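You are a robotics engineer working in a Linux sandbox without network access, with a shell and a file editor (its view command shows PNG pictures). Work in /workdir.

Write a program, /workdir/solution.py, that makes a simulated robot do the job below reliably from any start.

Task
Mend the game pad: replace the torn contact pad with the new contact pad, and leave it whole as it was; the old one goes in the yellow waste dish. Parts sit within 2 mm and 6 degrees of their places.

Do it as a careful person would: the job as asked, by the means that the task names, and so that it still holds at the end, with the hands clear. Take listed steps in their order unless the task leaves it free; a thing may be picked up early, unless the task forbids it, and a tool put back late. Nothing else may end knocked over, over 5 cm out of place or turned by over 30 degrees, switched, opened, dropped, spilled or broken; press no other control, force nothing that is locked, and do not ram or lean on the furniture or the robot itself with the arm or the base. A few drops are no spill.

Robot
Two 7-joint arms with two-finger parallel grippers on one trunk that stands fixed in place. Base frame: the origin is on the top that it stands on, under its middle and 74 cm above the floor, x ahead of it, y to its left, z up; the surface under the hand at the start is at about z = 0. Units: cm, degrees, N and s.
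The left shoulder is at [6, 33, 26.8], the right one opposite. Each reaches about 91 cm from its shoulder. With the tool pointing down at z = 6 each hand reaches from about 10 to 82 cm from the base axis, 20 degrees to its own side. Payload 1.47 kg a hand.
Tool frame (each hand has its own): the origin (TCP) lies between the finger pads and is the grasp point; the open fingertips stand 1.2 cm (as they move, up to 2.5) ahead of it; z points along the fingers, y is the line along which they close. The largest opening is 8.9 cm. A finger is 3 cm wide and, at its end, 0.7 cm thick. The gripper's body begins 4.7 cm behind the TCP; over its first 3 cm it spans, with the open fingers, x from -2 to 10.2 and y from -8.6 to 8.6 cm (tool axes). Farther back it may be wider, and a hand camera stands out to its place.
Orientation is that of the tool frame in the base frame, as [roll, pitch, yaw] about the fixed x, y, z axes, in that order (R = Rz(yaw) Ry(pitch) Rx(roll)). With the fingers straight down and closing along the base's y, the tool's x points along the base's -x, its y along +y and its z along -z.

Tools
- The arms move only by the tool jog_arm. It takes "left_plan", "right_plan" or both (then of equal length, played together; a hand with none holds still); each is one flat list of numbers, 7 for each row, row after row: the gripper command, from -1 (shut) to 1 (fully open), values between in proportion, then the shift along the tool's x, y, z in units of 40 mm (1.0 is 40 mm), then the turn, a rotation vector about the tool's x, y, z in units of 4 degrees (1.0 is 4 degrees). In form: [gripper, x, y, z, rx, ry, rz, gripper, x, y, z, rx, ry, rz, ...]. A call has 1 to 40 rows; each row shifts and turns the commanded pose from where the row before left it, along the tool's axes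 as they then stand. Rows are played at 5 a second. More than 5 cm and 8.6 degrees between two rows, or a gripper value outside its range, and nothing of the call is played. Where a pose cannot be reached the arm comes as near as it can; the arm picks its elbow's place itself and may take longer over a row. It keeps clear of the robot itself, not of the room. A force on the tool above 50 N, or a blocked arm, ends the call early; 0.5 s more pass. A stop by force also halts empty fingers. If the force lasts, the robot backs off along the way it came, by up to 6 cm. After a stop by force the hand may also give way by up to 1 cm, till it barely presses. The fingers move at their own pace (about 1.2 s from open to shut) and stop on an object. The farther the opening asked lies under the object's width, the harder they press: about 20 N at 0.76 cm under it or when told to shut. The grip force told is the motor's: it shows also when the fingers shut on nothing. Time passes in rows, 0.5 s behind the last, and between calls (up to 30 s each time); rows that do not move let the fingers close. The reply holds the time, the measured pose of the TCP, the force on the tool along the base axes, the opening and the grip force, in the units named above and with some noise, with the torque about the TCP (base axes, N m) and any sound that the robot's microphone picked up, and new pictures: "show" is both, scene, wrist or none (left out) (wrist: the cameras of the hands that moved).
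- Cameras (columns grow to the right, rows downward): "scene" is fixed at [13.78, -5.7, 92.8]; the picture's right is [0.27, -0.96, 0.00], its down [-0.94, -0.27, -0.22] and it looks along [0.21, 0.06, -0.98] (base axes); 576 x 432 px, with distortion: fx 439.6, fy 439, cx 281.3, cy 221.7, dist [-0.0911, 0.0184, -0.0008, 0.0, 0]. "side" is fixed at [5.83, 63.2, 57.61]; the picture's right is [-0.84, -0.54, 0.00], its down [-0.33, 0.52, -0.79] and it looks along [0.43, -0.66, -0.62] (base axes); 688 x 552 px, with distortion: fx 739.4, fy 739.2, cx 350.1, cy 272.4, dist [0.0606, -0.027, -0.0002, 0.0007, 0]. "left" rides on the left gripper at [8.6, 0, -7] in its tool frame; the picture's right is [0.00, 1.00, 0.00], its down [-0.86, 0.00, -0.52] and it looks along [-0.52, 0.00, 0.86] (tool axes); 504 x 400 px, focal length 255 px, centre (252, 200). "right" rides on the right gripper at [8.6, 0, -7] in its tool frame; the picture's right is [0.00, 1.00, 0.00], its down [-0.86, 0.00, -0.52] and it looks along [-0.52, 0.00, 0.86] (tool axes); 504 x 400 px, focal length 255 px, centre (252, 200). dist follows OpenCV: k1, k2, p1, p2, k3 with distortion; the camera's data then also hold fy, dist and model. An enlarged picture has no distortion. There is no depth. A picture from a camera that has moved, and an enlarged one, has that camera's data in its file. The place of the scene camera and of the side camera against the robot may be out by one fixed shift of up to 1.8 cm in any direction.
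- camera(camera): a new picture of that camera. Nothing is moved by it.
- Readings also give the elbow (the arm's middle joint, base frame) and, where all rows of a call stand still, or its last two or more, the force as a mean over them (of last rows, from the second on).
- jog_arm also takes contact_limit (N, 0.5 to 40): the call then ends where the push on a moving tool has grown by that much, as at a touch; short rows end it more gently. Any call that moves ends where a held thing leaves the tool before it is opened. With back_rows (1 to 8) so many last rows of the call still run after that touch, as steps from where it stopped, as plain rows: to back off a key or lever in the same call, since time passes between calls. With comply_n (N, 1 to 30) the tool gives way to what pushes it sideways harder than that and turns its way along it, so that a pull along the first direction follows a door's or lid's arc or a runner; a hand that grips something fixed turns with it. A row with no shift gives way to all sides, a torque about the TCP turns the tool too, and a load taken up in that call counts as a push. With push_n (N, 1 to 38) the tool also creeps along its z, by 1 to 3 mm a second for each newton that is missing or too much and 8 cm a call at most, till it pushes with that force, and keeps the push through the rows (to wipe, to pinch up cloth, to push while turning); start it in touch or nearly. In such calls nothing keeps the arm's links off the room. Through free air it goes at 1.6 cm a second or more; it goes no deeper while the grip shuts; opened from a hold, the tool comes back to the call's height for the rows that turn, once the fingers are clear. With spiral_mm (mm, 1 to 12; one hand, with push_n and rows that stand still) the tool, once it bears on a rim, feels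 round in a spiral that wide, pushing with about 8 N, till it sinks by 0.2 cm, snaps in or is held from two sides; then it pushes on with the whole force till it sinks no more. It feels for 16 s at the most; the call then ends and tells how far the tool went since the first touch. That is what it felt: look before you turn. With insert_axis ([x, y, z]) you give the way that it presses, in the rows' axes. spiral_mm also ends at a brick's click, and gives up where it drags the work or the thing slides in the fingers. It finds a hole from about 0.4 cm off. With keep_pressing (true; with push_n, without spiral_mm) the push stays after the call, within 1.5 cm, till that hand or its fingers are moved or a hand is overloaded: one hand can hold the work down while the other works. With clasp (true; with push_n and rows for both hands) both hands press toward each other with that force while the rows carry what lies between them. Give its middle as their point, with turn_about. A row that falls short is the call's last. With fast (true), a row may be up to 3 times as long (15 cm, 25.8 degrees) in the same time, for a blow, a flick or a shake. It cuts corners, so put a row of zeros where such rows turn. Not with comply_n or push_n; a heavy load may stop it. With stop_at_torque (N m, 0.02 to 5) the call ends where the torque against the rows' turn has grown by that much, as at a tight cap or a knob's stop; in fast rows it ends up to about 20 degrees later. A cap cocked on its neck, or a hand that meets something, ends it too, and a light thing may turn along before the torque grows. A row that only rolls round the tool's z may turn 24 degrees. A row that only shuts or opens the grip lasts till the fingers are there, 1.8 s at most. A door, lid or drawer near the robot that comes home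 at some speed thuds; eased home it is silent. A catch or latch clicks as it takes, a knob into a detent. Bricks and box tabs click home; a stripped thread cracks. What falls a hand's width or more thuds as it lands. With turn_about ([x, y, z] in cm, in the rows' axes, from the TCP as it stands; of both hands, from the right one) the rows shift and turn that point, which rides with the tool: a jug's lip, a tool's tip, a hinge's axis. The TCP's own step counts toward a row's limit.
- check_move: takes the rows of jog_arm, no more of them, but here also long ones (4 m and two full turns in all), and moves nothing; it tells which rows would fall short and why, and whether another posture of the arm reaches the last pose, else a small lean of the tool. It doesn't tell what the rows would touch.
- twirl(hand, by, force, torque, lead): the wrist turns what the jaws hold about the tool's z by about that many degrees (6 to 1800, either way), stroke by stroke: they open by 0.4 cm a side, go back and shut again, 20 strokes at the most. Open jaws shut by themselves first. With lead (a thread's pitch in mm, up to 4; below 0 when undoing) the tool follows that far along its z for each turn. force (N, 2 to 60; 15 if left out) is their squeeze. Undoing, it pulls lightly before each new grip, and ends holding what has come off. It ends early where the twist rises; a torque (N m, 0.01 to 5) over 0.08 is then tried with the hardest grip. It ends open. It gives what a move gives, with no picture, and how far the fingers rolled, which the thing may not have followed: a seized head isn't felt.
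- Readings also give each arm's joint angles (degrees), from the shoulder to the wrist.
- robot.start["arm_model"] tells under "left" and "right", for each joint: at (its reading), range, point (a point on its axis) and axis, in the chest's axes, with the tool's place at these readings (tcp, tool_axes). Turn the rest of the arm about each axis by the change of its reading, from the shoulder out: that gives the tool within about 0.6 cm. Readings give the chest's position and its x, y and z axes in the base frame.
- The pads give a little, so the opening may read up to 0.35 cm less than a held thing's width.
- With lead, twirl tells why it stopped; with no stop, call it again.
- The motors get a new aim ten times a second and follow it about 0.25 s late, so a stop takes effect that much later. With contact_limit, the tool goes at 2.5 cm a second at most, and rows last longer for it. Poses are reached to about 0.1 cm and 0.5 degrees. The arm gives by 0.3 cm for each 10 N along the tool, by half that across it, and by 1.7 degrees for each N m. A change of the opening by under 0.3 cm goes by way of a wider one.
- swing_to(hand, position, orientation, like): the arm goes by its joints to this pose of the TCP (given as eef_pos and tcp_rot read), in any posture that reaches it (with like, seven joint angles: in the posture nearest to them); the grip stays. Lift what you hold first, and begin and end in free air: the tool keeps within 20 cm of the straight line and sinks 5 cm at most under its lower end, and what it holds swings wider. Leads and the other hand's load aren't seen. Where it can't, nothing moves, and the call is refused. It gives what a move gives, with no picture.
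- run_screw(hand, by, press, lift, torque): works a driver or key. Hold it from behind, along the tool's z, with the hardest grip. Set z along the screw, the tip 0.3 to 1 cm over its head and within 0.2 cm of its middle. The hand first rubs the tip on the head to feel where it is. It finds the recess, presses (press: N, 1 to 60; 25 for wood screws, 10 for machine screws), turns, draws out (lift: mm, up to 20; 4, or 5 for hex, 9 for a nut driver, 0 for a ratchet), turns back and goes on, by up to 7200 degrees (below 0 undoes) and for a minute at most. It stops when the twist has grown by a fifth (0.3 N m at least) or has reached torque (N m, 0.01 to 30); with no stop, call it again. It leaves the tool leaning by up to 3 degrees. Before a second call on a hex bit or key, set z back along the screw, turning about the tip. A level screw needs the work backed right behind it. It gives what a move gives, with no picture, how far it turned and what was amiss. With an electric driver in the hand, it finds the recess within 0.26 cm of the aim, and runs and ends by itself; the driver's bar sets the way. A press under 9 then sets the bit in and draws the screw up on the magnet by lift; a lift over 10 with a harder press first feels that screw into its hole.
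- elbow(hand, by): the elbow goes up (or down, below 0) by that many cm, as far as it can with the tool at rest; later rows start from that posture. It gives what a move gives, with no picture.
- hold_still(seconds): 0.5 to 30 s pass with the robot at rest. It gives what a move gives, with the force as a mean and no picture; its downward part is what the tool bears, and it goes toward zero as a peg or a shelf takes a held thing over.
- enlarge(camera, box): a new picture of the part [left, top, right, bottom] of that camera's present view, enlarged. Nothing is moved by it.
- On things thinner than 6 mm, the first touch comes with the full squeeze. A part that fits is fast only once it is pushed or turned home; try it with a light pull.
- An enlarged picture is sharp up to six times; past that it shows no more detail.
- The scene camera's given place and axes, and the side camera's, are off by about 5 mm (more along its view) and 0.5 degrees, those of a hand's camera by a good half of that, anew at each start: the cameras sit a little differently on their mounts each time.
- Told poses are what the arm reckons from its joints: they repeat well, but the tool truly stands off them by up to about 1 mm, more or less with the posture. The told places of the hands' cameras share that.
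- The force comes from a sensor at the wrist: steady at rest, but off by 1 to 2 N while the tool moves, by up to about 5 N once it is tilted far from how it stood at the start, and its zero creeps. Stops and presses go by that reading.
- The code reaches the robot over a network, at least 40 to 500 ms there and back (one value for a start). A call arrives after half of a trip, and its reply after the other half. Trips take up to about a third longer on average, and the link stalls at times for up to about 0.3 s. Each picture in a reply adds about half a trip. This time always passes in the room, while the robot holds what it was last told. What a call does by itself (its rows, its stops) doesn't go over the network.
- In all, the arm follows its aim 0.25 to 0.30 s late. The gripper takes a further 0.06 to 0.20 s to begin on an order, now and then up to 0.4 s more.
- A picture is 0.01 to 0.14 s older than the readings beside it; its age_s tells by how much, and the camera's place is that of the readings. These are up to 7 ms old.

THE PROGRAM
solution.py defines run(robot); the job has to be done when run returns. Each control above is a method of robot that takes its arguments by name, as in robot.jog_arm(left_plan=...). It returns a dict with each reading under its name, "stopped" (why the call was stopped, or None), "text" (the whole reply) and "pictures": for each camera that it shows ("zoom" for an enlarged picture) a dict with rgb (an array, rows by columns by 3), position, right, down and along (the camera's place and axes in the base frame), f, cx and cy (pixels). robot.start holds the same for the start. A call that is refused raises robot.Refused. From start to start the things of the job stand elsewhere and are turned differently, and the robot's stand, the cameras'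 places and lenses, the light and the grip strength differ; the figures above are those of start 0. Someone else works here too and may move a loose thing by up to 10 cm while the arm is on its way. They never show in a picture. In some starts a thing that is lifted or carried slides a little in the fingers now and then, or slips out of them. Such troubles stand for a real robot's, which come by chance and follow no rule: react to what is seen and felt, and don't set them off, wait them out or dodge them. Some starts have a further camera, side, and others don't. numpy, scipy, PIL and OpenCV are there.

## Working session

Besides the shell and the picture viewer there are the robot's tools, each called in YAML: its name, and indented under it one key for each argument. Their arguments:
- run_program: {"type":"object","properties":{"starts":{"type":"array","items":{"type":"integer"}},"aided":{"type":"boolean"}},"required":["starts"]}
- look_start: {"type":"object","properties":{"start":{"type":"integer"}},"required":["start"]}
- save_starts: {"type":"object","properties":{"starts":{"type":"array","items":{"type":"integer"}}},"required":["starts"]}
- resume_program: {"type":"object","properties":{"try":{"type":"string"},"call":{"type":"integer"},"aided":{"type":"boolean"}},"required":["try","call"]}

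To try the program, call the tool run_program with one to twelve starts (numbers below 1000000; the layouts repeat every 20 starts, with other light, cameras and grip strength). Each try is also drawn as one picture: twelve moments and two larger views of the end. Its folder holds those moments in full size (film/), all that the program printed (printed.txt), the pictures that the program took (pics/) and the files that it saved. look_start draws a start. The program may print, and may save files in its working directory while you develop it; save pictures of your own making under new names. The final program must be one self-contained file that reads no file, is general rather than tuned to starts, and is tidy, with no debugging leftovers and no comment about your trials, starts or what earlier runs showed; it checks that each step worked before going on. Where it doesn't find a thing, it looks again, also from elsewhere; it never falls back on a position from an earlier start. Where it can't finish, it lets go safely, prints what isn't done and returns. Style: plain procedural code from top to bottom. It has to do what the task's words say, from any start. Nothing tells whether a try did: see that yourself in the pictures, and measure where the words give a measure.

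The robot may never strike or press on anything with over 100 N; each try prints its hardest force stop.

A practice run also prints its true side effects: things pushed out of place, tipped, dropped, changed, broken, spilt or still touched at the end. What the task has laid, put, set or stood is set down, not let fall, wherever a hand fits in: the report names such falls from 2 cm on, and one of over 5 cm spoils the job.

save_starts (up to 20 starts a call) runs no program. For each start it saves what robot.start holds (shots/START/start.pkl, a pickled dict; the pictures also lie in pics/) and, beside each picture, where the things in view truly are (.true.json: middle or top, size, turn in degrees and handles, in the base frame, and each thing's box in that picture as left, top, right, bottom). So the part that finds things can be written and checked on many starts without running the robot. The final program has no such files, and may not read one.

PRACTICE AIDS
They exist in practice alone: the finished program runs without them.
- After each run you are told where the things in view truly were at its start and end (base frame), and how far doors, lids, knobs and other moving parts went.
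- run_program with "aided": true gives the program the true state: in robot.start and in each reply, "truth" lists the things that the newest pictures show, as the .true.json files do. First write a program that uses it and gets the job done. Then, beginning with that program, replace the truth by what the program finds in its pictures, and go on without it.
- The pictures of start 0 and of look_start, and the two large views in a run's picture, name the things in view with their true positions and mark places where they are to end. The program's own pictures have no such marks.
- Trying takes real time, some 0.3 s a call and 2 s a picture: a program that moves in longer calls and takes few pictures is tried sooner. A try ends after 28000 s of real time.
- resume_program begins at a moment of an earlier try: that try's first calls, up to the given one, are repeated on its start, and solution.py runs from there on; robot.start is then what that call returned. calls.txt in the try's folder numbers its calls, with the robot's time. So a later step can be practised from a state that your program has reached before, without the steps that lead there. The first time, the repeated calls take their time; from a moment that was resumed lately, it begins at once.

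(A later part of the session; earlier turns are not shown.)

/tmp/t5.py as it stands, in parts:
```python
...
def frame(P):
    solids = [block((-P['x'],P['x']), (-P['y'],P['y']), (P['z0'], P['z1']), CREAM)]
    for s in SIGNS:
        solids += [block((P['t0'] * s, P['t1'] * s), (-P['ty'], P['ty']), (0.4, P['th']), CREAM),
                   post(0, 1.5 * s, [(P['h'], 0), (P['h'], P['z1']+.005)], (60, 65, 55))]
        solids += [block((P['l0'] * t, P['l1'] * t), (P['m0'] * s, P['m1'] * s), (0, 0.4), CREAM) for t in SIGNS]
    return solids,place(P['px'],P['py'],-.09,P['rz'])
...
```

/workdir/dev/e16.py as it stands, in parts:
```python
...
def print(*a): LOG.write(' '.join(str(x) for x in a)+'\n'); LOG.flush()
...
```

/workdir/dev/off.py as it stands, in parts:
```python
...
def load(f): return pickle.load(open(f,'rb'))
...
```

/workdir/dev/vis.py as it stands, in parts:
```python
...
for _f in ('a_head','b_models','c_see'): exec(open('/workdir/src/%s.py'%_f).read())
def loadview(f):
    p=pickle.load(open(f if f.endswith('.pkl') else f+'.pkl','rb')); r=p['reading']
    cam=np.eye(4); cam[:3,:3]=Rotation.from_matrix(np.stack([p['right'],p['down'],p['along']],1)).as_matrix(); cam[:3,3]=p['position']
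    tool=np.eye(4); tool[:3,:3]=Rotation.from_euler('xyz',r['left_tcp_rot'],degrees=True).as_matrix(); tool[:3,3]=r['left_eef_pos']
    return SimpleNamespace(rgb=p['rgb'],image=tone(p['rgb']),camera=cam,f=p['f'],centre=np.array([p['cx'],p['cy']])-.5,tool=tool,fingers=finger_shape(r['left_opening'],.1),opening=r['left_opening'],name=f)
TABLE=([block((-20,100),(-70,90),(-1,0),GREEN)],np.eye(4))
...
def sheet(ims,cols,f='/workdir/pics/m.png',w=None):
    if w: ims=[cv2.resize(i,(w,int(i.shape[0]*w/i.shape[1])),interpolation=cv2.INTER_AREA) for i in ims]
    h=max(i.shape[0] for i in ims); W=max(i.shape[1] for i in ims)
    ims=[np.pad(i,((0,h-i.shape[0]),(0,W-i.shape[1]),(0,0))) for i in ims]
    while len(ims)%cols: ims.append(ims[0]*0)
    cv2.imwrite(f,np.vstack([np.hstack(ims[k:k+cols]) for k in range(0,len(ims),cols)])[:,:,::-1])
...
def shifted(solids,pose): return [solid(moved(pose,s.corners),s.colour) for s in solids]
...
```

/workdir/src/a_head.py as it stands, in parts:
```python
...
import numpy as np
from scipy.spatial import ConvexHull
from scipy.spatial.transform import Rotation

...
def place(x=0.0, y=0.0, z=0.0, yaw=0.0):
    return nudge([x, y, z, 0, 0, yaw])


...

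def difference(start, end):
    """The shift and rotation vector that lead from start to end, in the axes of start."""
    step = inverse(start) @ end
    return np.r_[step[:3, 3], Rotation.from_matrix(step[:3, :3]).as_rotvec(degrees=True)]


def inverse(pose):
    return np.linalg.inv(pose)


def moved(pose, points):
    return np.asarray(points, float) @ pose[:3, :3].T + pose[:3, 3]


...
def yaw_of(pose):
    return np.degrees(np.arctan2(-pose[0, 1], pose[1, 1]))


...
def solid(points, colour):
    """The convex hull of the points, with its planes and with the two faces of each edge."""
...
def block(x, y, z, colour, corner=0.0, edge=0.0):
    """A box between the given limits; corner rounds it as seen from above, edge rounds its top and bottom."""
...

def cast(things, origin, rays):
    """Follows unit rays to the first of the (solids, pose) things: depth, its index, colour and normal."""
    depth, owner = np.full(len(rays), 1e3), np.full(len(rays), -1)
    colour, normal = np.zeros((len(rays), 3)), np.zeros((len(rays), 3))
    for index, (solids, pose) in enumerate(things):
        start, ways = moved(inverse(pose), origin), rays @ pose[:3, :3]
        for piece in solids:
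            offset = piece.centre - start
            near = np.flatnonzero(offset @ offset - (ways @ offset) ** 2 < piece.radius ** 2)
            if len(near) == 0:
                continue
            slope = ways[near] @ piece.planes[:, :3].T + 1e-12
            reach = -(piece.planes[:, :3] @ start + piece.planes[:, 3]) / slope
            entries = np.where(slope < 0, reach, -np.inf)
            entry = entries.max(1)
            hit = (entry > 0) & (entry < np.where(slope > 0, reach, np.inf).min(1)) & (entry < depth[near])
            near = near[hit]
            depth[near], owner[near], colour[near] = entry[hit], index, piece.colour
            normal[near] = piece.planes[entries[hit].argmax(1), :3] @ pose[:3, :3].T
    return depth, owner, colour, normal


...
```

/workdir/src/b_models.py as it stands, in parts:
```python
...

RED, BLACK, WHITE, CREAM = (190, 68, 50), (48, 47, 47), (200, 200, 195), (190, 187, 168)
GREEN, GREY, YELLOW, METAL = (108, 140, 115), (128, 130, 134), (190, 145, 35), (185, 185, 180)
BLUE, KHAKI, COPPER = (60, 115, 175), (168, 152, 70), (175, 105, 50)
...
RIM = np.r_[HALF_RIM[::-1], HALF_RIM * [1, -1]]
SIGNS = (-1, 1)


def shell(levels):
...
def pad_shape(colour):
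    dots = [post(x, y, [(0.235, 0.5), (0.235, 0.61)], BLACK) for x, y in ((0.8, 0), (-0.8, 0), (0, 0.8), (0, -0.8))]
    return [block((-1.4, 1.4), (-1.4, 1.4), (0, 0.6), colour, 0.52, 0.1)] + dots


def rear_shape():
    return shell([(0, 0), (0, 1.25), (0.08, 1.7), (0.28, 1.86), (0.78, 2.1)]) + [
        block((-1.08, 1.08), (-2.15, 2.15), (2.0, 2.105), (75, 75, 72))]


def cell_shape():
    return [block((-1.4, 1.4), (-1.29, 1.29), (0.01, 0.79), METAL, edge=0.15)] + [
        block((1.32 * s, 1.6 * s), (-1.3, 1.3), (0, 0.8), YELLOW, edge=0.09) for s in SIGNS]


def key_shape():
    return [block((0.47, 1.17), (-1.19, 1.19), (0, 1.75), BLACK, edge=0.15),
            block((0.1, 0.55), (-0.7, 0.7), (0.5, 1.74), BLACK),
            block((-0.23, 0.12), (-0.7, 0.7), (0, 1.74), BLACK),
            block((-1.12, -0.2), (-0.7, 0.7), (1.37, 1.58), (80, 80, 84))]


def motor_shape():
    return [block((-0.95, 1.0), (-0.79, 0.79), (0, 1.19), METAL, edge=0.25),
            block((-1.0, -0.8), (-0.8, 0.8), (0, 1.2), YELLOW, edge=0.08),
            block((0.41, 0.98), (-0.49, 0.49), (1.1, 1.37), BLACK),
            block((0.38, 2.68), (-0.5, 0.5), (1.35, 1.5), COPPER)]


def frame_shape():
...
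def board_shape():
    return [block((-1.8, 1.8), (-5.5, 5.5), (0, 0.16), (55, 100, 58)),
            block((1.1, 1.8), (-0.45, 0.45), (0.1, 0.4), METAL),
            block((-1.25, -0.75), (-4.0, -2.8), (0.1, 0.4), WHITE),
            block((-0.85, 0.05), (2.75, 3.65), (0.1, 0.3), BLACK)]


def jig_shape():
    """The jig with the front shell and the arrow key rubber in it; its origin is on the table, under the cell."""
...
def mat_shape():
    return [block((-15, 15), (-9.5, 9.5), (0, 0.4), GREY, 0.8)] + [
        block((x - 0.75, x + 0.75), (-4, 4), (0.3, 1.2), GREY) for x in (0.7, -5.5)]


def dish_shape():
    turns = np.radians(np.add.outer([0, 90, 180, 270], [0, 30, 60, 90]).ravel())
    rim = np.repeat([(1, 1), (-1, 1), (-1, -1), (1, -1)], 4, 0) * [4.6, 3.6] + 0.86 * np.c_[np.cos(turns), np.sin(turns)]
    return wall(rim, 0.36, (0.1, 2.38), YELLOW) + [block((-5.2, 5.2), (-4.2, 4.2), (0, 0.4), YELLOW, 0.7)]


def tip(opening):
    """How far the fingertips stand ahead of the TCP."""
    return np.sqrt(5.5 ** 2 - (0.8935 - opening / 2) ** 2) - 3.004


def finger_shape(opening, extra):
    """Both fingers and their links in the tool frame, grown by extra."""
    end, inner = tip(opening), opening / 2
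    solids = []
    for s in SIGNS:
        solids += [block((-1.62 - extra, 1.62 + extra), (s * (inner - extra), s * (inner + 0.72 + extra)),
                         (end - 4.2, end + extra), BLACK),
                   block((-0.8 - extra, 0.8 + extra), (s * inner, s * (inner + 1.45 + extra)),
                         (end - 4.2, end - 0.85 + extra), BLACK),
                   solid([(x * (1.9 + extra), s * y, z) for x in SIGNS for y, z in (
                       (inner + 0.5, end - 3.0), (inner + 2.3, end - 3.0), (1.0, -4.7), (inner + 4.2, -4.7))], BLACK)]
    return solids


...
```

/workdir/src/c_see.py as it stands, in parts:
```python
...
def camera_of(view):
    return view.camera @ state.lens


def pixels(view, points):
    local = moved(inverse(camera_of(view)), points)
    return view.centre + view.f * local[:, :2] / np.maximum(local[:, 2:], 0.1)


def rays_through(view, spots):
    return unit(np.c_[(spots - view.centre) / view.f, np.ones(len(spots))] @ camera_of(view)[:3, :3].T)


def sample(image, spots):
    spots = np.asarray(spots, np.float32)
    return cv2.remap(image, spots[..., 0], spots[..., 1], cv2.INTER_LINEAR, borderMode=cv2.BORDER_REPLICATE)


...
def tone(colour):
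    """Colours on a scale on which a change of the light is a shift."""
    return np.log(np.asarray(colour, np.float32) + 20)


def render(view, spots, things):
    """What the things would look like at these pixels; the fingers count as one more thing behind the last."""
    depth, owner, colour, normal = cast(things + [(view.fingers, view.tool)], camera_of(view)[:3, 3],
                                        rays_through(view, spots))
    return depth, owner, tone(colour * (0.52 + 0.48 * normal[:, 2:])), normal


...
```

```bash
cd /workdir; python - <<'EOF'
f='/workdir/src/a_head.py'; s=open(f).read()
s=s.replace("from scipy.spatial import ConvexHull\n","from scipy import ndimage\nfrom scipy.spatial import ConvexHull\n")
s=s[:s.index("def cast(")]+'''def corners_of(solids):
    return np.concatenate([piece.corners for piece in solids])


def cast(things, origin, rays):
    """Follows unit rays to the first of the (solids, pose) things: depth, its index, colour and normal."""
    depth, owner = np.full(len(rays), 1e6), np.full(len(rays), -1)
    colour, normal = np.zeros((len(rays), 3)), np.zeros((len(rays), 3))
    for index, (solids, pose) in enumerate(things):
        offset = pose[:3, 3] - origin
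        size = max(piece.radius + np.linalg.norm(piece.centre) for piece in solids)
        toward = np.flatnonzero(offset @ offset - (rays @ offset) ** 2 < size ** 2)
        start, ways = moved(inverse(pose), origin), rays[toward] @ pose[:3, :3]
        for piece in solids if len(toward) else ():
            offset = piece.centre - start
            near = offset @ offset - (ways @ offset) ** 2 < piece.radius ** 2
            if not near.any():
                continue
            slope = ways[near] @ piece.planes[:, :3].T + 1e-12
            reach = -(piece.planes[:, :3] @ start + piece.planes[:, 3]) / slope
            entries = np.where(slope < 0, reach, -np.inf)
            entry, near = entries.max(1), toward[near]
            hit = (entry > 0) & (entry < np.where(slope > 0, reach, np.inf).min(1)) & (entry < depth[near])
            near = near[hit]
            depth[near], owner[near], colour[near] = entry[hit], index, piece.colour
            normal[near] = piece.planes[entries[hit].argmax(1), :3] @ pose[:3, :3].T
    return depth, owner, colour, normal


def tops(things, points):
    """The height of the things under each point, and the index of the thing there."""
    above = np.array([30, 0, 2e4])
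    rays = np.c_[points[:, :2], np.zeros(len(points))] - above
    rays /= np.linalg.norm(rays, axis=1, keepdims=True)
    depth, owner, _, _ = cast(things, above, rays)
    return above[2] + depth * rays[:, 2], owner
'''
s=s.replace('''def difference(start, end):''','''def raised(pose, by):
    return place(z=by) @ pose


def difference(start, end):''')
s=s.replace('''def inverse(pose):''','''def near(one, other, shift, turn):
    step = difference(one, other)
    return np.linalg.norm(step[:3]) < shift and np.linalg.norm(step[3:]) < turn


def inverse(pose):''')
s=s.replace("near = offset @ offset - (ways @ offset) ** 2 < piece.radius ** 2\n            if not near.any()","close = offset @ offset - (ways @ offset) ** 2 < piece.radius ** 2\n            if not close.any()")
s=s.replace("slope = ways[near]","slope = ways[close]").replace("entry, near = entries.max(1), toward[near]","entry, which = entries.max(1), toward[close]").replace("(entry < depth[near])","(entry < depth[which])").replace("near = near[hit]","which = which[hit]").replace("depth[near], owner[near], colour[near]","depth[which], owner[which], colour[which]").replace("normal[near]","normal[which]")
open(f,'w').write(s)

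f='/workdir/src/b_models.py'; s=open(f).read()
s=s[:s.index("def finger_shape")]+'''def finger_shape(opening):
    """What hides the view: both fingers and their links in the tool frame, with a margin."""
    end, inner = tip(opening) + 0.1, opening / 2
    solids = []
    for s in SIGNS:
        solids += [block((-1.65, 1.65), (s * (inner - 0.08), s * (inner + 0.8)), (end - 4.4, end), BLACK),
                   block((-0.9, 0.9), (s * inner, s * (inner + 1.5)), (end - 4.4, end - 0.85), BLACK),
                   solid([(x * 1.7, s * y, z) for x in SIGNS for y, z in (
                       (inner + 0.5, end - 3.6), (inner + 2.0, end - 3.6), (1.0, -4.7), (7.5, -4.7))], BLACK)]
    return solids + [block((-2, 5.6), (-8.6, 8.6), (-5.5, -4.7), WHITE)]


def hand_points(opening):
    """Points on the underside of the fingers and of the gripper's body, in the tool frame."""
    end, inner = tip(opening), opening / 2
    patches = [((-1.5, 1.5, 21), (inner + 0.06, inner + 0.7, 6), end),
               ((-0.8, 0.8, 7), (inner + 0.7, inner + 1.45, 4), end - 0.85),
               ((-1.5, 1.5, 5), (inner + 0.7, inner + 2.3, 3), end - 3.0),
               ((-2, 11, 8), (0, 8.6, 6), -4.7)]
    return np.array([(x, s * y, z) for xs, ys, z in patches for x in np.linspace(*xs) for y in np.linspace(*ys)
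                     for s in SIGNS])


def thing(solids, seat=(0, 0, 0), aside=(0, 0), repeats=1, snaps=False, grips=()):
    """The seat and the wished place aside are given in the jig's frame; repeats counts the yaws that look alike.
    A grip is the place of the fingertips in the part's frame, the hand's heading, the width and the opening."""
    return SimpleNamespace(solids=solids, seat=place(*seat), aside=aside, repeats=repeats, snaps=snaps, grips=grips)


PAD_GRIPS = [(0, 0, 0.25, 90, 2.8, 3.15)]
KEY_GRIPS = [(1.9, 0, 0.5, 0, 2.4, 3.1)]
MOTOR_GRIPS = [(0, 0, 0.5, 0, 1.6, 2.4)]
THINGS = {
    'table': thing([block((-30, 110), (-90, 90), (-1, 0), GREEN)]),
    'mat': thing(mat_shape()),
    'jig': thing(jig_shape()),
    'dish': thing(dish_shape(), repeats=2),
    'rear shell': thing(rear_shape(), (0, 0, 2.6), (12, 23), 1, True, [(0, 0, 0.6, 90, 5.0, 6.5)]),
    'cell': thing(cell_shape(), (0, 0, 3.6), (-12, 0), 2, True,
                  [(0, 0, 0.25, 90, 3.2, 4.0), (0, 0, 0.25, 0, 2.6, 3.4)]),
    'left key': thing(key_shape(), (2.1, 3.8, 2.2), (8, 4), 1, True, KEY_GRIPS),
    'right key': thing(key_shape(), (2.1, -3.8, 2.2), (8, -4), 1, True, KEY_GRIPS),
    'left motor': thing(motor_shape(), (-4.1, 5.3, 2.2), (-12, 7), 1, True, MOTOR_GRIPS),
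    'right motor': thing(motor_shape(), (-4.1, -5.3, 2.2), (-12, -7), 1, True, MOTOR_GRIPS),
    'frame': thing(frame_shape(), (0, 0, 3.06), (-6, 16), 2, True, [(0, 0, 0.09, 90, 3.6, 4.3)]),
    'board': thing(board_shape(), (0, 0, 2.9), (0, 16), 1, False,
                   [(0, 0, -0.22, 90, 3.6, 4.3), (1.45, 0, 0.17, 90, 0.7, 1.3)]),
    'torn pad': thing(pad_shape(KHAKI), (0, 4.4, 2.2), (0, -16), 4, False, PAD_GRIPS),
    'new pad': thing(pad_shape(WHITE), (0, 4.4, 2.2), (8, 10), 4, False, PAD_GRIPS),
}
COVERING = ['rear shell', 'cell', 'left key', 'right key', 'left motor', 'right motor', 'frame', 'board']

state = SimpleNamespace()


class Trouble(Exception):
    """The job cannot be finished."""


class Mishap(Exception):
    """A step went wrong and can be tried again."""


def scene(*without):
    return [(THINGS[name].solids, pose) for name, pose in state.poses.items() if name not in without]
'''
s=s.replace("for x in (0.7, -5.5)]","for x in RAILS]").replace("SIGNS = (-1, 1)\n","SIGNS = (-1, 1)\nRAILS = (0.7, -5.5)\n")
open(f,'w').write(s)
f='/workdir/dev/vis.py'; s=open(f).read()
s=s.replace("finger_shape(r['left_opening'],.1)","finger_shape(r['left_opening'])").replace("def loadview(f):","state.lens=np.eye(4); state.poses={'table':np.eye(4)}\ndef loadview(f):")
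open(f,'w').write(s)
EOF
cat >> src/c_see.py <<'EOF'


def mismatch(image, expected):
    """From 0 where a colour is as expected to 1 where it is another; a mere shadow counts little."""
    change = image - expected
    light = change.mean(-1)
    hue = np.linalg.norm(change - light[..., None], axis=-1)
    return np.minimum((hue / 0.17) ** 2 + (light / 0.8) ** 2, 1)


def proposals(view, solids, others, support=0.0):
    """Where a view from straight above shows colours like the thing's, that the other things do not explain.
    Gives poses with a score, the best first."""
    spots = np.mgrid[0:view.image.shape[0]:2, 0:view.image.shape[1]:2][::-1].transpose(1, 2, 0) + 0.5
    image = sample(view.image, spots)
    _, owner, expected, _ = render(view, spots.reshape(-1, 2), others)
    seen = (owner < len(others)).reshape(spots.shape[:2])
    odd = seen * mismatch(image, expected.reshape(image.shape))
    eye = camera_of(view)[:3, 3]
    top = corners_of(solids)[:, 2].max()
    scale = view.f / (eye[2] - support - top) / 2
    half = int(scale * (np.linalg.norm(corners_of(solids)[:, :2], axis=1).max() + 1))
    middle = pixels(view, [[eye[0], eye[1], support]])[0]
    patch = np.mgrid[-half:half + 1, -half:half + 1][::-1].transpose(1, 2, 0) * 2 + middle
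    rays = rays_through(view, patch.reshape(-1, 2))
    gain = {tuple(piece.colour): odd - seen * mismatch(image, tone(piece.colour)) for piece in solids}
    found = []
    for yaw in range(0, 360, 10):
        _, owner, colour, _ = cast([(solids, place(eye[0], eye[1], support, yaw))], eye, rays)
        body = (owner == 0).reshape(patch.shape[:2])
        ring = ndimage.binary_dilation(body, iterations=max(2, int(0.6 * scale))) & ~body
        score = -0.6 * cv2.filter2D(odd, -1, ring / ring.sum(), borderType=cv2.BORDER_CONSTANT)
        for shade, image_gain in gain.items():
            mask = (colour == shade).all(1).reshape(body.shape)
            score += cv2.filter2D(image_gain, -1, mask / body.sum(), borderType=cv2.BORDER_CONSTANT)
        for _ in range(3):
            row, column = np.unravel_index(score.argmax(), score.shape)
            found.append((score[row, column], rays_through(view, spots[None, row, column])[0], yaw))
            cv2.circle(score, (int(column), int(row)), half, -1, -1)
    poses = []
    for score, ray, yaw in sorted(found, key=lambda entry: -entry[0]):
        lifted = [([piece for piece in pieces], raised(pose, 0.8 * top)) for pieces, pose in others]
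        x, y, z = eye + ray * cast(lifted, eye, ray[None])[0][0]
        pose = place(x, y, z - 0.8 * top, yaw)
        if not any(near(pose, other, 1.5, 25) for other, _ in poses):
            poses.append((pose, score))
    return poses
EOF
cat > /tmp/t8.py <<'EOF'
exec(open('/workdir/dev/vis.py').read())
CAL=pickle.load(open('/tmp/cal.pkl','rb'))
closed=jig_shape()+shifted(rear_shape(),place(0,0,2.6))+shifted(key_shape(),place(2.1,3.8,2.2))+shifted(key_shape(),place(2.1,-3.8,2.2))
for k in range(12):
    O,p,L=CAL[k]; state.lens=np.eye(4)
    v=loadview('/workdir/runs/013_start%d/survey'%k)
    im=v.image.reshape(-1,3); g=im[:,1]-(im[:,0]+im[:,2])/2>.08
    v.image=v.image-(np.median(im[g],0)-tone(GREEN))
    print(k,O,(np.median(im[g],0)-tone(GREEN)).round(2))
    oth=[TABLE]
    for n,S in (('pad',closed),('mat',mat_shape()),('dish',dish_shape()),('new',pad_shape(WHITE))):
        t=time.time(); P=proposals(v,S,oth)
        print('  ',n,'%.1fs'%(time.time()-t),' | '.join('%.1f %.1f %.0f: %.2f'%(q[0,3],q[1,3],yaw_of(q),s) for q,s in P[:6]))
        oth.append((S,P[0][0]))
EOF
python /tmp/t8.py
```

```text
0 [37.0, 6.0] [-0.06 -0.09 -0.08]
   pad 1.2s 36.9 6.0 -0: 0.28 | 33.4 6.0 180: 0.13 | -8.0 12.2 -0: 0.06 | -11.2 11.8 180: 0.06 | -8.1 -12.8 -0: 0.02 | -12.6 11.5 -90: 0.02
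   mat 0.5s -15.4 -21.2 90: 0.30 | -15.4 -21.2 -90: 0.30 | -13.9 -21.5 100: 0.21 | -13.9 -21.5 -80: 0.21 | -15.7 5.0 90: 0.16 | -15.7 5.0 -90: 0.16
   dish 0.5s 75.5 34.8 120: 0.00 | 75.5 34.8 -60: 0.00 | 12.1 27.9 130: 0.00 | 12.1 27.9 -50: 0.00 | 13.2 26.1 40: 0.00 | 13.2 26.1 -140: 0.00
   new 0.4s 50.5 -9.8 -0: 0.63 | 50.5 -9.8 90: 0.63 | 50.5 -9.8 180: 0.63 | 50.5 -9.8 -90: 0.63 | -16.5 18.7 -0: 0.61 | -16.5 18.7 90: 0.61
1 [27.0, 6.0] [-0.09 -0.15 -0.13]
   pad 1.2s 27.4 6.1 -0: 0.29 | 24.3 6.1 180: 0.13 | 32.6 25.4 90: 0.01 | 32.6 22.2 -90: 0.00 | -5.1 23.8 -90: 0.00 | 8.5 24.9 -60: 0.00
   mat 0.5s 67.4 5.8 90: 0.17 | 67.4 5.8 -90: 0.17 | 69.3 6.5 100: 0.13 | 69.3 6.5 -80: 0.13 | 66.7 11.0 -0: 0.13 | 66.7 11.0 180: 0.13
   dish 0.5s -15.6 28.8 100: 0.00 | -15.6 28.8 -80: 0.00 | -14.9 29.1 130: 0.00 | -14.9 29.1 -50: 0.00 | 75.8 31.6 20: 0.00 | 75.8 31.6 -160: 0.00
   new 0.5s 38.9 -5.9 70: 0.70 | 38.9 -5.9 160: 0.70 | 38.9 -5.9 -110: 0.70 | 38.9 -5.9 -20: 0.70 | 38.9 -5.9 40: 0.56 | 38.9 -5.9 130: 0.56
2 [27.0, 6.0] [-0.12 -0.16 -0.13]
   pad 1.2s 27.5 6.0 -0: 0.22 | 24.3 6.0 180: 0.06 | 32.8 25.6 90: 0.01 | 19.5 25.7 90: 0.00 | 32.8 22.5 -90: 0.00 | 66.9 32.6 -80: 0.00
   mat 0.5s 67.6 5.8 90: 0.13 | 67.6 5.8 -90: 0.13 | 68.0 11.0 -0: 0.10 | 68.0 11.0 180: 0.10 | 67.2 12.5 40: 0.09 | 67.2 12.5 -140: 0.09
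   dish 0.5s -15.5 29.3 10: 0.00 | -15.5 29.3 -170: 0.00 | -15.5 29.0 60: 0.00 | -15.5 29.0 -120: 0.00 | 15.8 29.3 70: 0.00 | 15.8 29.3 -110: 0.00
   new 0.5s 38.9 0.3 -0: 0.69 | 38.9 0.3 90: 0.69 | 38.9 0.3 180: 0.69 | 38.9 0.3 -90: 0.69 | 38.9 0.3 60: 0.54 | 38.9 0.3 150: 0.54
3 [37.0, 11.0] [-0.13 -0.16 -0.14]
   pad 1.2s 36.2 11.2 -0: 0.24 | 33.1 11.2 180: 0.12 | -11.9 11.1 180: 0.07 | -8.8 13.9 -0: 0.04 | -13.3 12.5 -90: 0.04 | -13.3 15.6 90: 0.03
   mat 0.6s -16.1 -20.8 90: 0.24 | -16.1 -20.8 -90: 0.24 | -16.3 6.2 90: 0.16 | -16.3 6.2 -90: 0.16 | -14.6 -21.5 100: 0.16 | -14.6 -21.5 -80: 0.16
   dish 0.6s 30.6 32.1 170: 0.00 | 30.6 32.1 -10: 0.00 | -15.6 29.4 120: 0.00 | -15.6 29.4 -60: 0.00 | -15.6 29.0 90: 0.00 | -15.6 29.0 -90: 0.00
   new 0.5s 15.7 -5.4 -0: 0.62 | 15.7 -5.4 90: 0.62 | 15.7 -5.4 180: 0.62 | 15.7 -5.4 -90: 0.62 | -15.8 19.7 -0: 0.62 | -15.8 19.7 90: 0.62
4 [27.0, 11.0] [-0.02 -0.06 -0.05]
   pad 1.3s 26.8 10.7 -0: 0.29 | 23.7 10.7 180: 0.14 | 8.8 31.3 80: 0.00 | 26.9 28.8 -60: 0.00 | -13.3 26.7 -40: 0.00 | 58.1 23.6 -60: 0.00
   mat 0.6s 67.7 5.6 90: 0.20 | 67.7 5.6 -90: 0.20 | 69.6 7.4 100: 0.15 | 69.6 7.4 -80: 0.15 | 66.6 10.8 -0: 0.15 | 66.6 10.8 180: 0.15
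   dish 0.5s -15.1 29.2 10: 0.00 | -15.1 29.2 -170: 0.00 | -15.1 28.8 120: 0.00 | -15.1 28.8 -60: 0.00 | -15.1 28.8 50: 0.00 | -15.1 28.8 -130: 0.00
   new 0.5s 38.2 -4.5 -0: 0.74 | 38.2 -4.5 90: 0.74 | 38.2 -4.5 180: 0.74 | 38.2 -4.5 -90: 0.74 | 38.2 -4.5 60: 0.65 | 38.2 -4.5 150: 0.65
5 [27.0, 11.0] [-0.13 -0.17 -0.08]
   pad 1.3s 27.0 10.3 -0: 0.22 | 23.8 10.3 180: 0.10 | 41.7 27.8 -80: 0.00 | 55.0 27.8 -80: 0.00 | 38.2 25.7 -100: 0.00 | 1.4 29.3 -70: 0.00
   mat 0.6s 67.2 5.7 90: 0.17 | 67.2 5.7 -90: 0.17 | 66.5 10.5 -0: 0.13 | 66.5 10.5 180: 0.13 | 69.1 6.4 100: 0.12 | 69.1 6.4 -80: 0.12
   dish 0.5s -15.9 29.0 40: 0.00 | -15.9 29.0 -140: 0.00 | -15.9 29.0 130: 0.00 | -15.9 29.0 -50: 0.00 | -15.9 29.4 100: 0.00 | -15.9 29.4 -80: 0.00
   new 0.5s 34.2 -2.5 30: 0.65 | 34.2 -2.5 120: 0.65 | 34.2 -2.5 -150: 0.65 | 34.2 -2.5 -60: 0.65 | 34.2 -2.5 60: 0.49 | 34.2 -2.5 150: 0.49
6 [37.0, 6.0] [-0.13 -0.16 -0.1 ]
   pad 1.2s 36.1 6.6 -0: 0.31 | 33.0 6.6 180: 0.19 | -12.3 12.1 180: 0.04 | -13.4 15.9 90: 0.03 | -12.1 -12.5 180: 0.03 | -13.3 12.8 -90: 0.03
   mat 0.5s -16.5 -21.1 90: 0.26 | -16.5 -21.1 -90: 0.26 | -14.7 -21.5 100: 0.17 | -14.7 -21.5 -80: 0.17 | 67.8 11.8 -0: 0.14 | 67.8 11.8 180: 0.14
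   dish 0.5s 75.8 34.0 90: 0.00 | 75.8 34.0 -90: 0.00 | 62.7 34.7 100: 0.00 | 62.7 34.7 -80: 0.00 | -2.1 29.4 90: 0.00 | -2.1 29.4 -90: 0.00
   new 0.5s 45.3 -14.4 -0: 0.63 | 45.3 -14.4 90: 0.63 | 45.3 -14.4 180: 0.63 | 45.3 -14.4 -90: 0.63 | -16.2 20.0 -0: 0.61 | -16.2 20.0 90: 0.61
7 [32.0, 1.0] [ 0.06  0.   -0.01]
   pad 1.2s 31.6 1.0 -0: 0.26 | 28.5 1.4 180: 0.13 | 36.9 21.3 90: 0.03 | 42.8 21.0 80: 0.00 | -10.5 28.2 110: 0.00 | -3.9 28.2 70: 0.00
   mat 0.5s 67.5 4.7 90: 0.17 | 67.5 4.7 -90: 0.17 | 69.4 5.5 100: 0.14 | 69.4 5.5 -80: 0.14 | 63.0 9.9 -0: 0.13 | 63.0 9.9 180: 0.13
   dish 0.6s 60.1 25.8 120: 0.00 | 60.1 25.8 -60: 0.00 | 59.0 29.8 20: 0.00 | 59.0 29.8 -160: 0.00 | 75.8 33.4 10: 0.00 | 75.8 33.4 -170: 0.00
   new 0.5s 44.5 -16.3 50: 0.62 | 44.5 -16.3 140: 0.62 | 44.5 -16.3 -130: 0.62 | 44.5 -16.3 -40: 0.62 | -15.8 18.3 -0: 0.58 | -15.8 18.3 90: 0.58
8 [32.0, 11.0] [-0.09 -0.16 -0.14]
   pad 1.2s 31.9 10.8 -0: 0.25 | 28.4 10.8 180: 0.15 | 7.0 30.3 100: 0.00 | -7.0 26.4 -100: 0.00 | 16.1 31.0 -0: 0.00 | 73.9 35.4 40: 0.00
   mat 0.5s 67.4 5.9 90: 0.20 | 67.4 5.9 -90: 0.20 | 62.9 11.1 -0: 0.18 | 62.9 11.1 180: 0.18 | 69.3 6.7 100: 0.17 | 69.3 6.7 -80: 0.17
   dish 0.5s 14.1 29.0 150: 0.00 | 14.1 29.0 -30: 0.00 | 15.2 28.3 70: 0.00 | 15.2 28.3 -110: 0.00 | -13.6 28.5 150: 0.00 | -13.6 28.5 -30: 0.00
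   new 0.5s 34.4 -4.3 30: 0.67 | 34.4 -4.3 120: 0.67 | 34.4 -4.3 -150: 0.67 | 34.4 -4.3 -60: 0.67 | 34.4 -4.3 60: 0.62 | 34.4 -4.3 150: 0.62
9 [32.0, 6.0] [-0.06 -0.14 -0.17]
   pad 1.2s 32.0 6.2 -0: 0.32 | 28.9 6.2 180: 0.19 | 37.2 25.4 90: 0.00 | 37.2 22.3 -90: 0.00 | -13.6 33.6 -110: 0.00 | -10.1 30.8 -140: 0.00
   mat 0.5s 67.6 5.5 90: 0.17 | 67.6 5.5 -90: 0.17 | 63.4 10.7 -0: 0.16 | 63.4 10.7 180: 0.16 | 69.4 6.2 100: 0.14 | 69.4 6.2 -80: 0.14
   dish 0.6s 56.8 28.3 100: 0.00 | 56.8 28.3 -80: 0.00 | 75.8 31.3 110: 0.00 | 75.8 31.3 -70: 0.00 | -12.9 28.4 100: 0.00 | -12.9 28.4 -80: 0.00
   new 0.5s 26.9 -17.1 -0: 0.70 | 26.9 -17.1 90: 0.70 | 26.9 -17.1 180: 0.70 | 26.9 -17.1 -90: 0.70 | -15.7 18.8 -0: 0.54 | -15.7 18.8 90: 0.54
10 [27.0, 6.0] [-0.13 -0.16 -0.11]
   pad 1.2s 27.0 5.6 -0: 0.26 | 23.9 5.6 180: 0.10 | 32.3 25.2 90: 0.03 | 19.0 25.1 90: 0.01 | 32.3 22.0 -90: 0.00 | 11.6 31.0 10: 0.00
   mat 0.6s 67.5 6.3 90: 0.14 | 67.5 6.3 -90: 0.14 | 66.8 11.5 -0: 0.11 | 66.8 11.5 180: 0.11 | 69.4 7.1 100: 0.10 | 69.4 7.1 -80: 0.10
   dish 0.5s 75.9 35.9 150: 0.00 | 75.9 35.9 -30: 0.00 | 75.9 32.2 120: 0.00 | 75.9 32.2 -60: 0.00 | 75.9 34.1 50: 0.00 | 75.9 34.1 -130: 0.00
   new 0.5s 35.9 5.5 -0: 0.69 | 35.9 5.5 90: 0.69 | 35.9 5.5 180: 0.69 | 35.9 5.5 -90: 0.69 | 35.9 5.5 60: 0.56 | 35.9 5.5 150: 0.56
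11 [27.0, 6.0] [0.11 0.09 0.16]
   pad 1.2s 27.1 5.2 -0: 0.26 | 23.9 5.5 180: 0.11 | 32.3 25.2 90: 0.03 | 32.3 22.0 -90: 0.02 | 19.0 25.1 90: 0.01 | 16.6 22.0 -90: 0.00
   mat 0.5s 67.6 5.9 90: 0.10 | 67.6 5.9 -90: 0.10 | 67.6 11.1 -0: 0.08 | 67.6 11.1 180: 0.08 | 69.5 6.6 100: 0.08 | 69.5 6.6 -80: 0.08
   dish 0.5s 76.1 29.7 -0: 0.00 | 76.1 29.7 180: 0.00 | -15.6 28.9 150: 0.00 | -15.6 28.9 -30: 0.00 | -15.6 26.0 10: 0.00 | -15.6 26.0 -170: 0.00
   new 0.5s 35.1 1.0 -0: 0.57 | 35.1 1.0 90: 0.57 | 35.1 1.0 180: 0.57 | 35.1 1.0 -90: 0.57 | 35.1 1.0 60: 0.54 | 35.1 1.0 150: 0.54
```

```bash
cd /workdir; cat > /tmp/t9.py <<'EOF'
exec(open('/workdir/dev/vis.py').read())
CAL=pickle.load(open('/tmp/cal.pkl','rb'))
D={0:(30.5,-11.3),1:(22.9,-12.7),2:(23,-10.9),3:(31.4,-6.4),4:(23,-6.1),5:(27.8,-13.9),6:(34.8,-13.6),7:(26.7,-15.8),8:(26.7,-18),9:(39.7,-16.1),10:(29.2,-15),11:(22.9,-14.8)}
for k in range(12):
    O,p,state.lens=CAL[k]
    v=loadview('/workdir/runs/013_start%d/survey'%k)
    im=v.image.reshape(-1,3); g=im[:,1]-(im[:,0]+im[:,2])/2>.08
    v.image=cv2.blur(v.image-(np.median(im[g],0)-tone(GREEN)),(5,5))
    P=[(O[0]+6,O[1]+18,.4),(O[0]-6,O[1],.8),(O[0]-3,O[1]+5.3,4.7),(*D[k],.4),(O[0]+9,O[1]+8,0),(O[0]-12,O[1]+6,0),(50,-25,0)]
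    c=np.exp(sample(v.image,pixels(v,P)[:,None])[:,0])-20
    print(k,'  '.join('%d,%d,%d'%tuple(x) for x in c))
EOF
python /tmp/t9.py
```

```text
0 125,135,134  144,148,145  188,85,67  188,163,43  115,149,123  110,140,116  109,144,118
1 123,132,130  138,143,141  181,85,70  184,158,40  115,148,122  106,133,111  100,132,108
2 122,132,130  144,150,148  181,87,73  182,157,49  111,143,120  105,133,111  101,134,110
3 131,142,141  149,153,150  194,91,74  197,169,52  121,155,129  111,141,117  113,149,122
4 138,147,147  148,153,151  188,91,75  190,162,45  123,156,131  108,135,113  103,137,113
5 117,126,124  134,138,137  169,80,65  181,155,42  110,140,117  99,124,104  106,139,115
6 129,138,136  142,146,145  192,87,69  191,162,41  116,149,124  114,143,119  109,142,116
7 126,138,136  135,140,136  186,84,66  178,154,45  118,150,125  103,132,109  106,141,114
8 135,145,145  137,142,139  189,89,73  184,157,40  122,156,130  105,132,110  106,140,115
9 140,151,151  127,131,129  193,85,65  187,162,41  128,166,138  105,134,110  109,143,118
10 115,124,122  136,142,139  177,84,68  183,157,40  110,141,116  101,128,106  105,138,113
11 123,133,129  138,145,141  178,83,66  177,153,40  115,147,123  109,139,115  101,135,110
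```

```bash
cd /workdir; python - <<'EOF'
f='/workdir/src/b_models.py'; s=open(f).read()
s=s.replace("(190, 68, 50), (48, 47, 47)","(187, 80, 65), (48, 47, 47)").replace("(108, 140, 115), (128, 130, 134), (190, 145, 35)","(112, 138, 118), (132, 136, 138), (185, 148, 40)")
open(f,'w').write(s)
f='/workdir/src/c_see.py'; s=open(f).read()
s=s.replace("return np.minimum((hue / 0.17) ** 2 + (light / 0.8) ** 2, 1)","return np.minimum((hue / (0.07 + 0.6 * np.std(expected, axis=-1))) ** 2 + (light / 0.8) ** 2, 1)")
open(f,'w').write(s)
EOF
cat > /tmp/t9.py <<'EOF'
exec(open('/workdir/dev/vis.py').read())
ims=[]
for k in (0,5):
    v=loadview('/workdir/runs/013_start%d/survey'%k)
    im=v.image.reshape(-1,3); g=im[:,1]-(im[:,0]+im[:,2])/2>.08
    v.image=cv2.blur(v.image-(np.median(im[g],0)-tone(GREEN)),(2,2))
    for c in (GREEN,YELLOW,GREY,WHITE):
        ims.append(np.repeat((255*mismatch(v.image,tone(c))).astype(np.uint8)[...,None],3,2))
sheet(ims,4,w=400)
EOF
python /tmp/t9.py; python /tmp/t8.py | head -15
```

```text
0 [37.0, 6.0] [-0.09 -0.08 -0.1 ]
   pad 1.1s 36.9 6.4 -0: 0.48 | 33.4 6.4 180: 0.36 | 36.9 7.1 30: 0.02 | 7.3 -33.5 -40: 0.01 | 36.9 4.6 -30: 0.01 | 61.1 35.3 -80: 0.00
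   mat 0.5s -15.4 -21.2 90: 0.15 | -15.4 -21.2 -90: 0.15 | -15.7 5.0 90: 0.04 | -15.7 5.0 -90: 0.04 | -15.6 23.7 90: 0.01 | -15.6 23.7 -90: 0.01
   dish 0.5s 31.3 -11.6 20: 0.40 | 31.3 -11.6 -160: 0.40 | 32.1 -10.9 110: 0.37 | 32.1 -10.9 -70: 0.37 | 31.0 -11.3 50: 0.32 | 31.0 -11.3 -130: 0.32
   new 0.5s 50.5 -9.8 -0: 0.66 | 50.5 -9.8 90: 0.66 | 50.5 -9.8 180: 0.66 | 50.5 -9.8 -90: 0.66 | 50.5 -9.8 30: 0.54 | 50.5 -9.8 120: 0.54
1 [27.0, 6.0] [-0.12 -0.14 -0.15]
   pad 1.1s 27.4 6.1 -0: 0.54 | 24.3 6.1 180: 0.35 | 32.6 25.4 90: 0.03 | 7.3 -33.3 -40: 0.02 | 32.6 22.2 -90: 0.02 | 27.1 4.7 -30: 0.01
   mat 0.6s 27.2 28.7 -0: 0.01 | 27.2 28.7 180: 0.01 | 32.4 34.0 90: 0.00 | 32.4 34.0 -90: 0.00 | -1.0 34.2 170: 0.00 | -1.0 34.2 -10: 0.00
   dish 0.5s 23.4 -11.9 150: 0.41 | 23.4 -11.9 -30: 0.41 | 24.5 -13.0 60: 0.37 | 24.5 -13.0 -120: 0.37 | 23.4 -12.2 -0: 0.34 | 23.4 -12.2 180: 0.34
   new 0.5s 38.9 -5.9 70: 0.74 | 38.9 -5.9 160: 0.74 | 38.9 -5.9 -110: 0.74 | 38.9 -5.9 -20: 0.74 | 38.9 -5.9 40: 0.59 | 38.9 -5.9 130: 0.59
2 [27.0, 6.0] [-0.15 -0.14 -0.16]
   pad 1.3s 27.5 6.0 -0: 0.46 | 24.3 6.4 180: 0.28 | 32.8 25.6 90: 0.03 | 22.6 22.5 -90: 0.03 | 19.5 25.7 90: 0.02 | 27.1 7.0 30: 0.01
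   mat 0.6s 27.4 29.0 -0: 0.02 | 27.4 29.0 180: 0.02 | 32.6 34.3 90: 0.01 | 32.6 34.3 -90: 0.01 | 77.1 36.4 140: 0.00 | 77.1 36.4 -40: 0.00
   dish 0.5s 22.9 -11.6 20: 0.30 | 22.9 -11.6 -160: 0.30 | 21.8 -11.6 110: 0.27 | 21.8 -11.6 -70: 0.27 | 24.8 -10.9 100: 0.26 | 24.8 -10.9 -80: 0.26
   new 0.5s 38.9 0.3 -0: 0.68 | 38.9 0.3 90: 0.68 | 38.9 0.3 180: 0.68 | 38.9 0.3 -90: 0.68 | 38.9 0.3 60: 0.55 | 38.9 0.3 150: 0.55
```

View /workdir/pics/m.png

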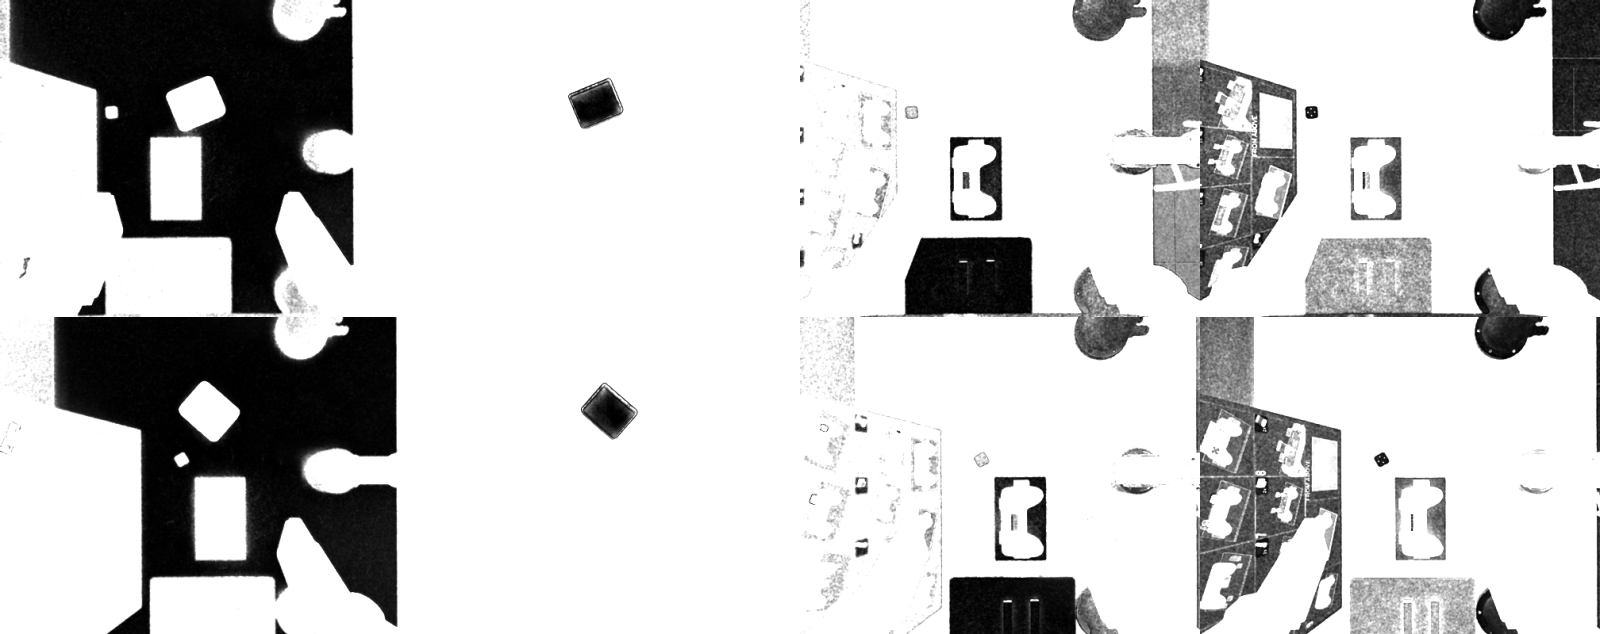

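```bash
cd /workdir; python - <<'EOF'
f='/workdir/src/b_models.py'; s=open(f).read()
s=s.replace("block((-2, 5.6), (-8.6, 8.6), (-5.5, -4.7), WHITE)","block((-2, 3.7), (-8.6, 8.6), (-5.5, -4.7), WHITE)")
open(f,'w').write(s)
f='/workdir/src/c_see.py'; s=open(f).read()
s=s.replace("odd - seen * mismatch(image, tone(piece.colour))","odd - 0.7 * seen * mismatch(image, tone(piece.colour))")
s=s.replace("([piece for piece in pieces], raised","(pieces, raised")
open(f,'w').write(s)
EOF
python /tmp/t8.py | cut -c1-110 | head -30
```

```text
0 [37.0, 6.0] [-0.09 -0.08 -0.1 ]
   pad 1.2s 36.6 6.4 -0: 0.57 | 33.4 6.4 180: 0.49 | 31.4 23.9 -90: 0.28 | 30.0 27.1 -0: 0.28 | 31.4 27.1 90: 
   mat 0.5s 37.1 29.0 -0: 0.60 | 37.1 29.0 180: 0.60 | 36.7 27.2 170: 0.54 | 36.7 27.2 -10: 0.54 | 36.3 27.2 2
   dish 0.5s 31.3 -11.6 20: 0.48 | 31.3 -11.6 -160: 0.48 | 32.1 -10.9 110: 0.47 | 32.1 -10.9 -70: 0.47 | 29.5 
   new 0.5s 50.5 -9.8 -0: 0.72 | 50.5 -9.8 90: 0.72 | 50.5 -9.8 180: 0.72 | 50.5 -9.8 -90: 0.72 | 50.5 -9.8 30
1 [27.0, 6.0] [-0.12 -0.14 -0.15]
   pad 1.2s 27.4 6.1 -0: 0.61 | 24.3 6.1 180: 0.48 | 34.4 26.8 180: 0.29 | 37.5 26.8 -0: 0.29 | 33.0 24.7 -90:
   mat 0.6s 27.6 28.7 -0: 0.65 | 27.6 28.7 180: 0.65 | 28.0 27.2 170: 0.57 | 28.0 27.2 -10: 0.57 | 25.4 28.7 2
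   dish 0.5s 23.4 -11.9 150: 0.48 | 23.4 -11.9 -30: 0.48 | 24.5 -13.0 60: 0.47 | 24.5 -13.0 -120: 0.47 | 23.4 
   new 0.5s 38.9 -5.9 70: 0.78 | 38.9 -5.9 160: 0.78 | 38.9 -5.9 -110: 0.78 | 38.9 -5.9 -20: 0.78 | 38.9 -5.9 
2 [27.0, 6.0] [-0.15 -0.14 -0.16]
   pad 1.1s 27.5 6.3 -0: 0.54 | 24.3 6.4 180: 0.41 | 34.6 27.0 180: 0.28 | 37.7 27.0 -0: 0.28 | 33.2 24.6 -90:
   mat 0.5s 27.8 29.0 -0: 0.63 | 27.8 29.0 180: 0.63 | 27.8 27.2 170: 0.56 | 27.8 27.2 -10: 0.56 | 25.9 28.7 2
   dish 0.5s 21.8 -11.6 110: 0.40 | 21.8 -11.6 -70: 0.40 | 22.9 -11.6 20: 0.40 | 22.9 -11.6 -160: 0.40 | 24.8 
   new 0.5s 38.9 0.3 -0: 0.73 | 38.9 0.3 90: 0.73 | 38.9 0.3 180: 0.73 | 38.9 0.3 -90: 0.73 | 38.9 0.3 60: 0.6
3 [37.0, 11.0] [-0.16 -0.14 -0.17]
   pad 1.2s 36.2 11.2 -0: 0.58 | 33.1 11.2 180: 0.49 | 31.0 30.5 90: 0.30 | 31.0 27.4 -90: 0.27 | 41.2 29.9 80
   mat 0.6s 36.6 34.3 -0: 0.45 | 36.6 34.3 180: 0.45 | 37.0 32.4 170: 0.39 | 37.0 32.4 -10: 0.39 | 36.6 30.9 2
   dish 0.5s 29.6 -6.6 100: 0.45 | 29.6 -6.6 -80: 0.45 | 31.8 -7.0 10: 0.45 | 31.8 -7.0 -170: 0.45 | 31.0 -6.3
   new 0.5s 15.7 -5.4 80: 0.71 | 15.7 -5.4 170: 0.71 | 15.7 -5.4 -100: 0.71 | 15.7 -5.4 -10: 0.71 | 15.7 -5.4 
4 [27.0, 11.0] [-0.05 -0.05 -0.08]
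   pad 1.1s 26.8 11.0 -0: 0.57 | 23.7 11.0 180: 0.45 | 32.5 30.2 90: 0.29 | 32.5 27.1 -90: 0.25 | 19.2 30.2 90
   mat 0.6s 27.1 33.9 -0: 0.40 | 27.1 33.9 180: 0.40 | 26.4 32.1 10: 0.33 | 26.4 32.1 -170: 0.33 | 25.6 29.8 2
   dish 0.5s 22.7 -6.8 -0: 0.49 | 22.7 -6.8 180: 0.49 | 24.5 -6.4 80: 0.43 | 24.5 -6.4 -100: 0.43 | 23.0 -6.4 
   new 0.5s 38.2 -4.5 80: 0.74 | 38.2 -4.5 170: 0.74 | 38.2 -4.5 -100: 0.74 | 38.2 -4.5 -10: 0.74 | 38.2 -4.5 
5 [27.0, 11.0] [-0.16 -0.16 -0.1 ]
   pad 1.1s 27.0 11.4 -0: 0.55 | 23.8 11.4 180: 0.42 | 32.6 30.7 90: 0.27 | 32.6 27.5 -90: 0.22 | 18.6 30.7 90
   mat 0.6s 27.2 34.4 -0: 0.37 | 27.2 34.4 180: 0.37 | 26.4 32.9 10: 0.30 | 26.4 32.9 -170: 0.30 | 27.9 32.5 1
   dish 0.5s 27.9 -14.0 140: 0.47 | 27.9 -14.0 -40: 0.47 | 26.8 -12.6 50: 0.45 | 26.8 -12.6 -130: 0.45 | 28.3 
   new 0.5s 34.2 -2.5 30: 0.73 | 34.2 -2.5 120: 0.73 | 34.2 -2.5 -150: 0.73 | 34.2 -2.5 -60: 0.73 | 34.2 -2.5 
```

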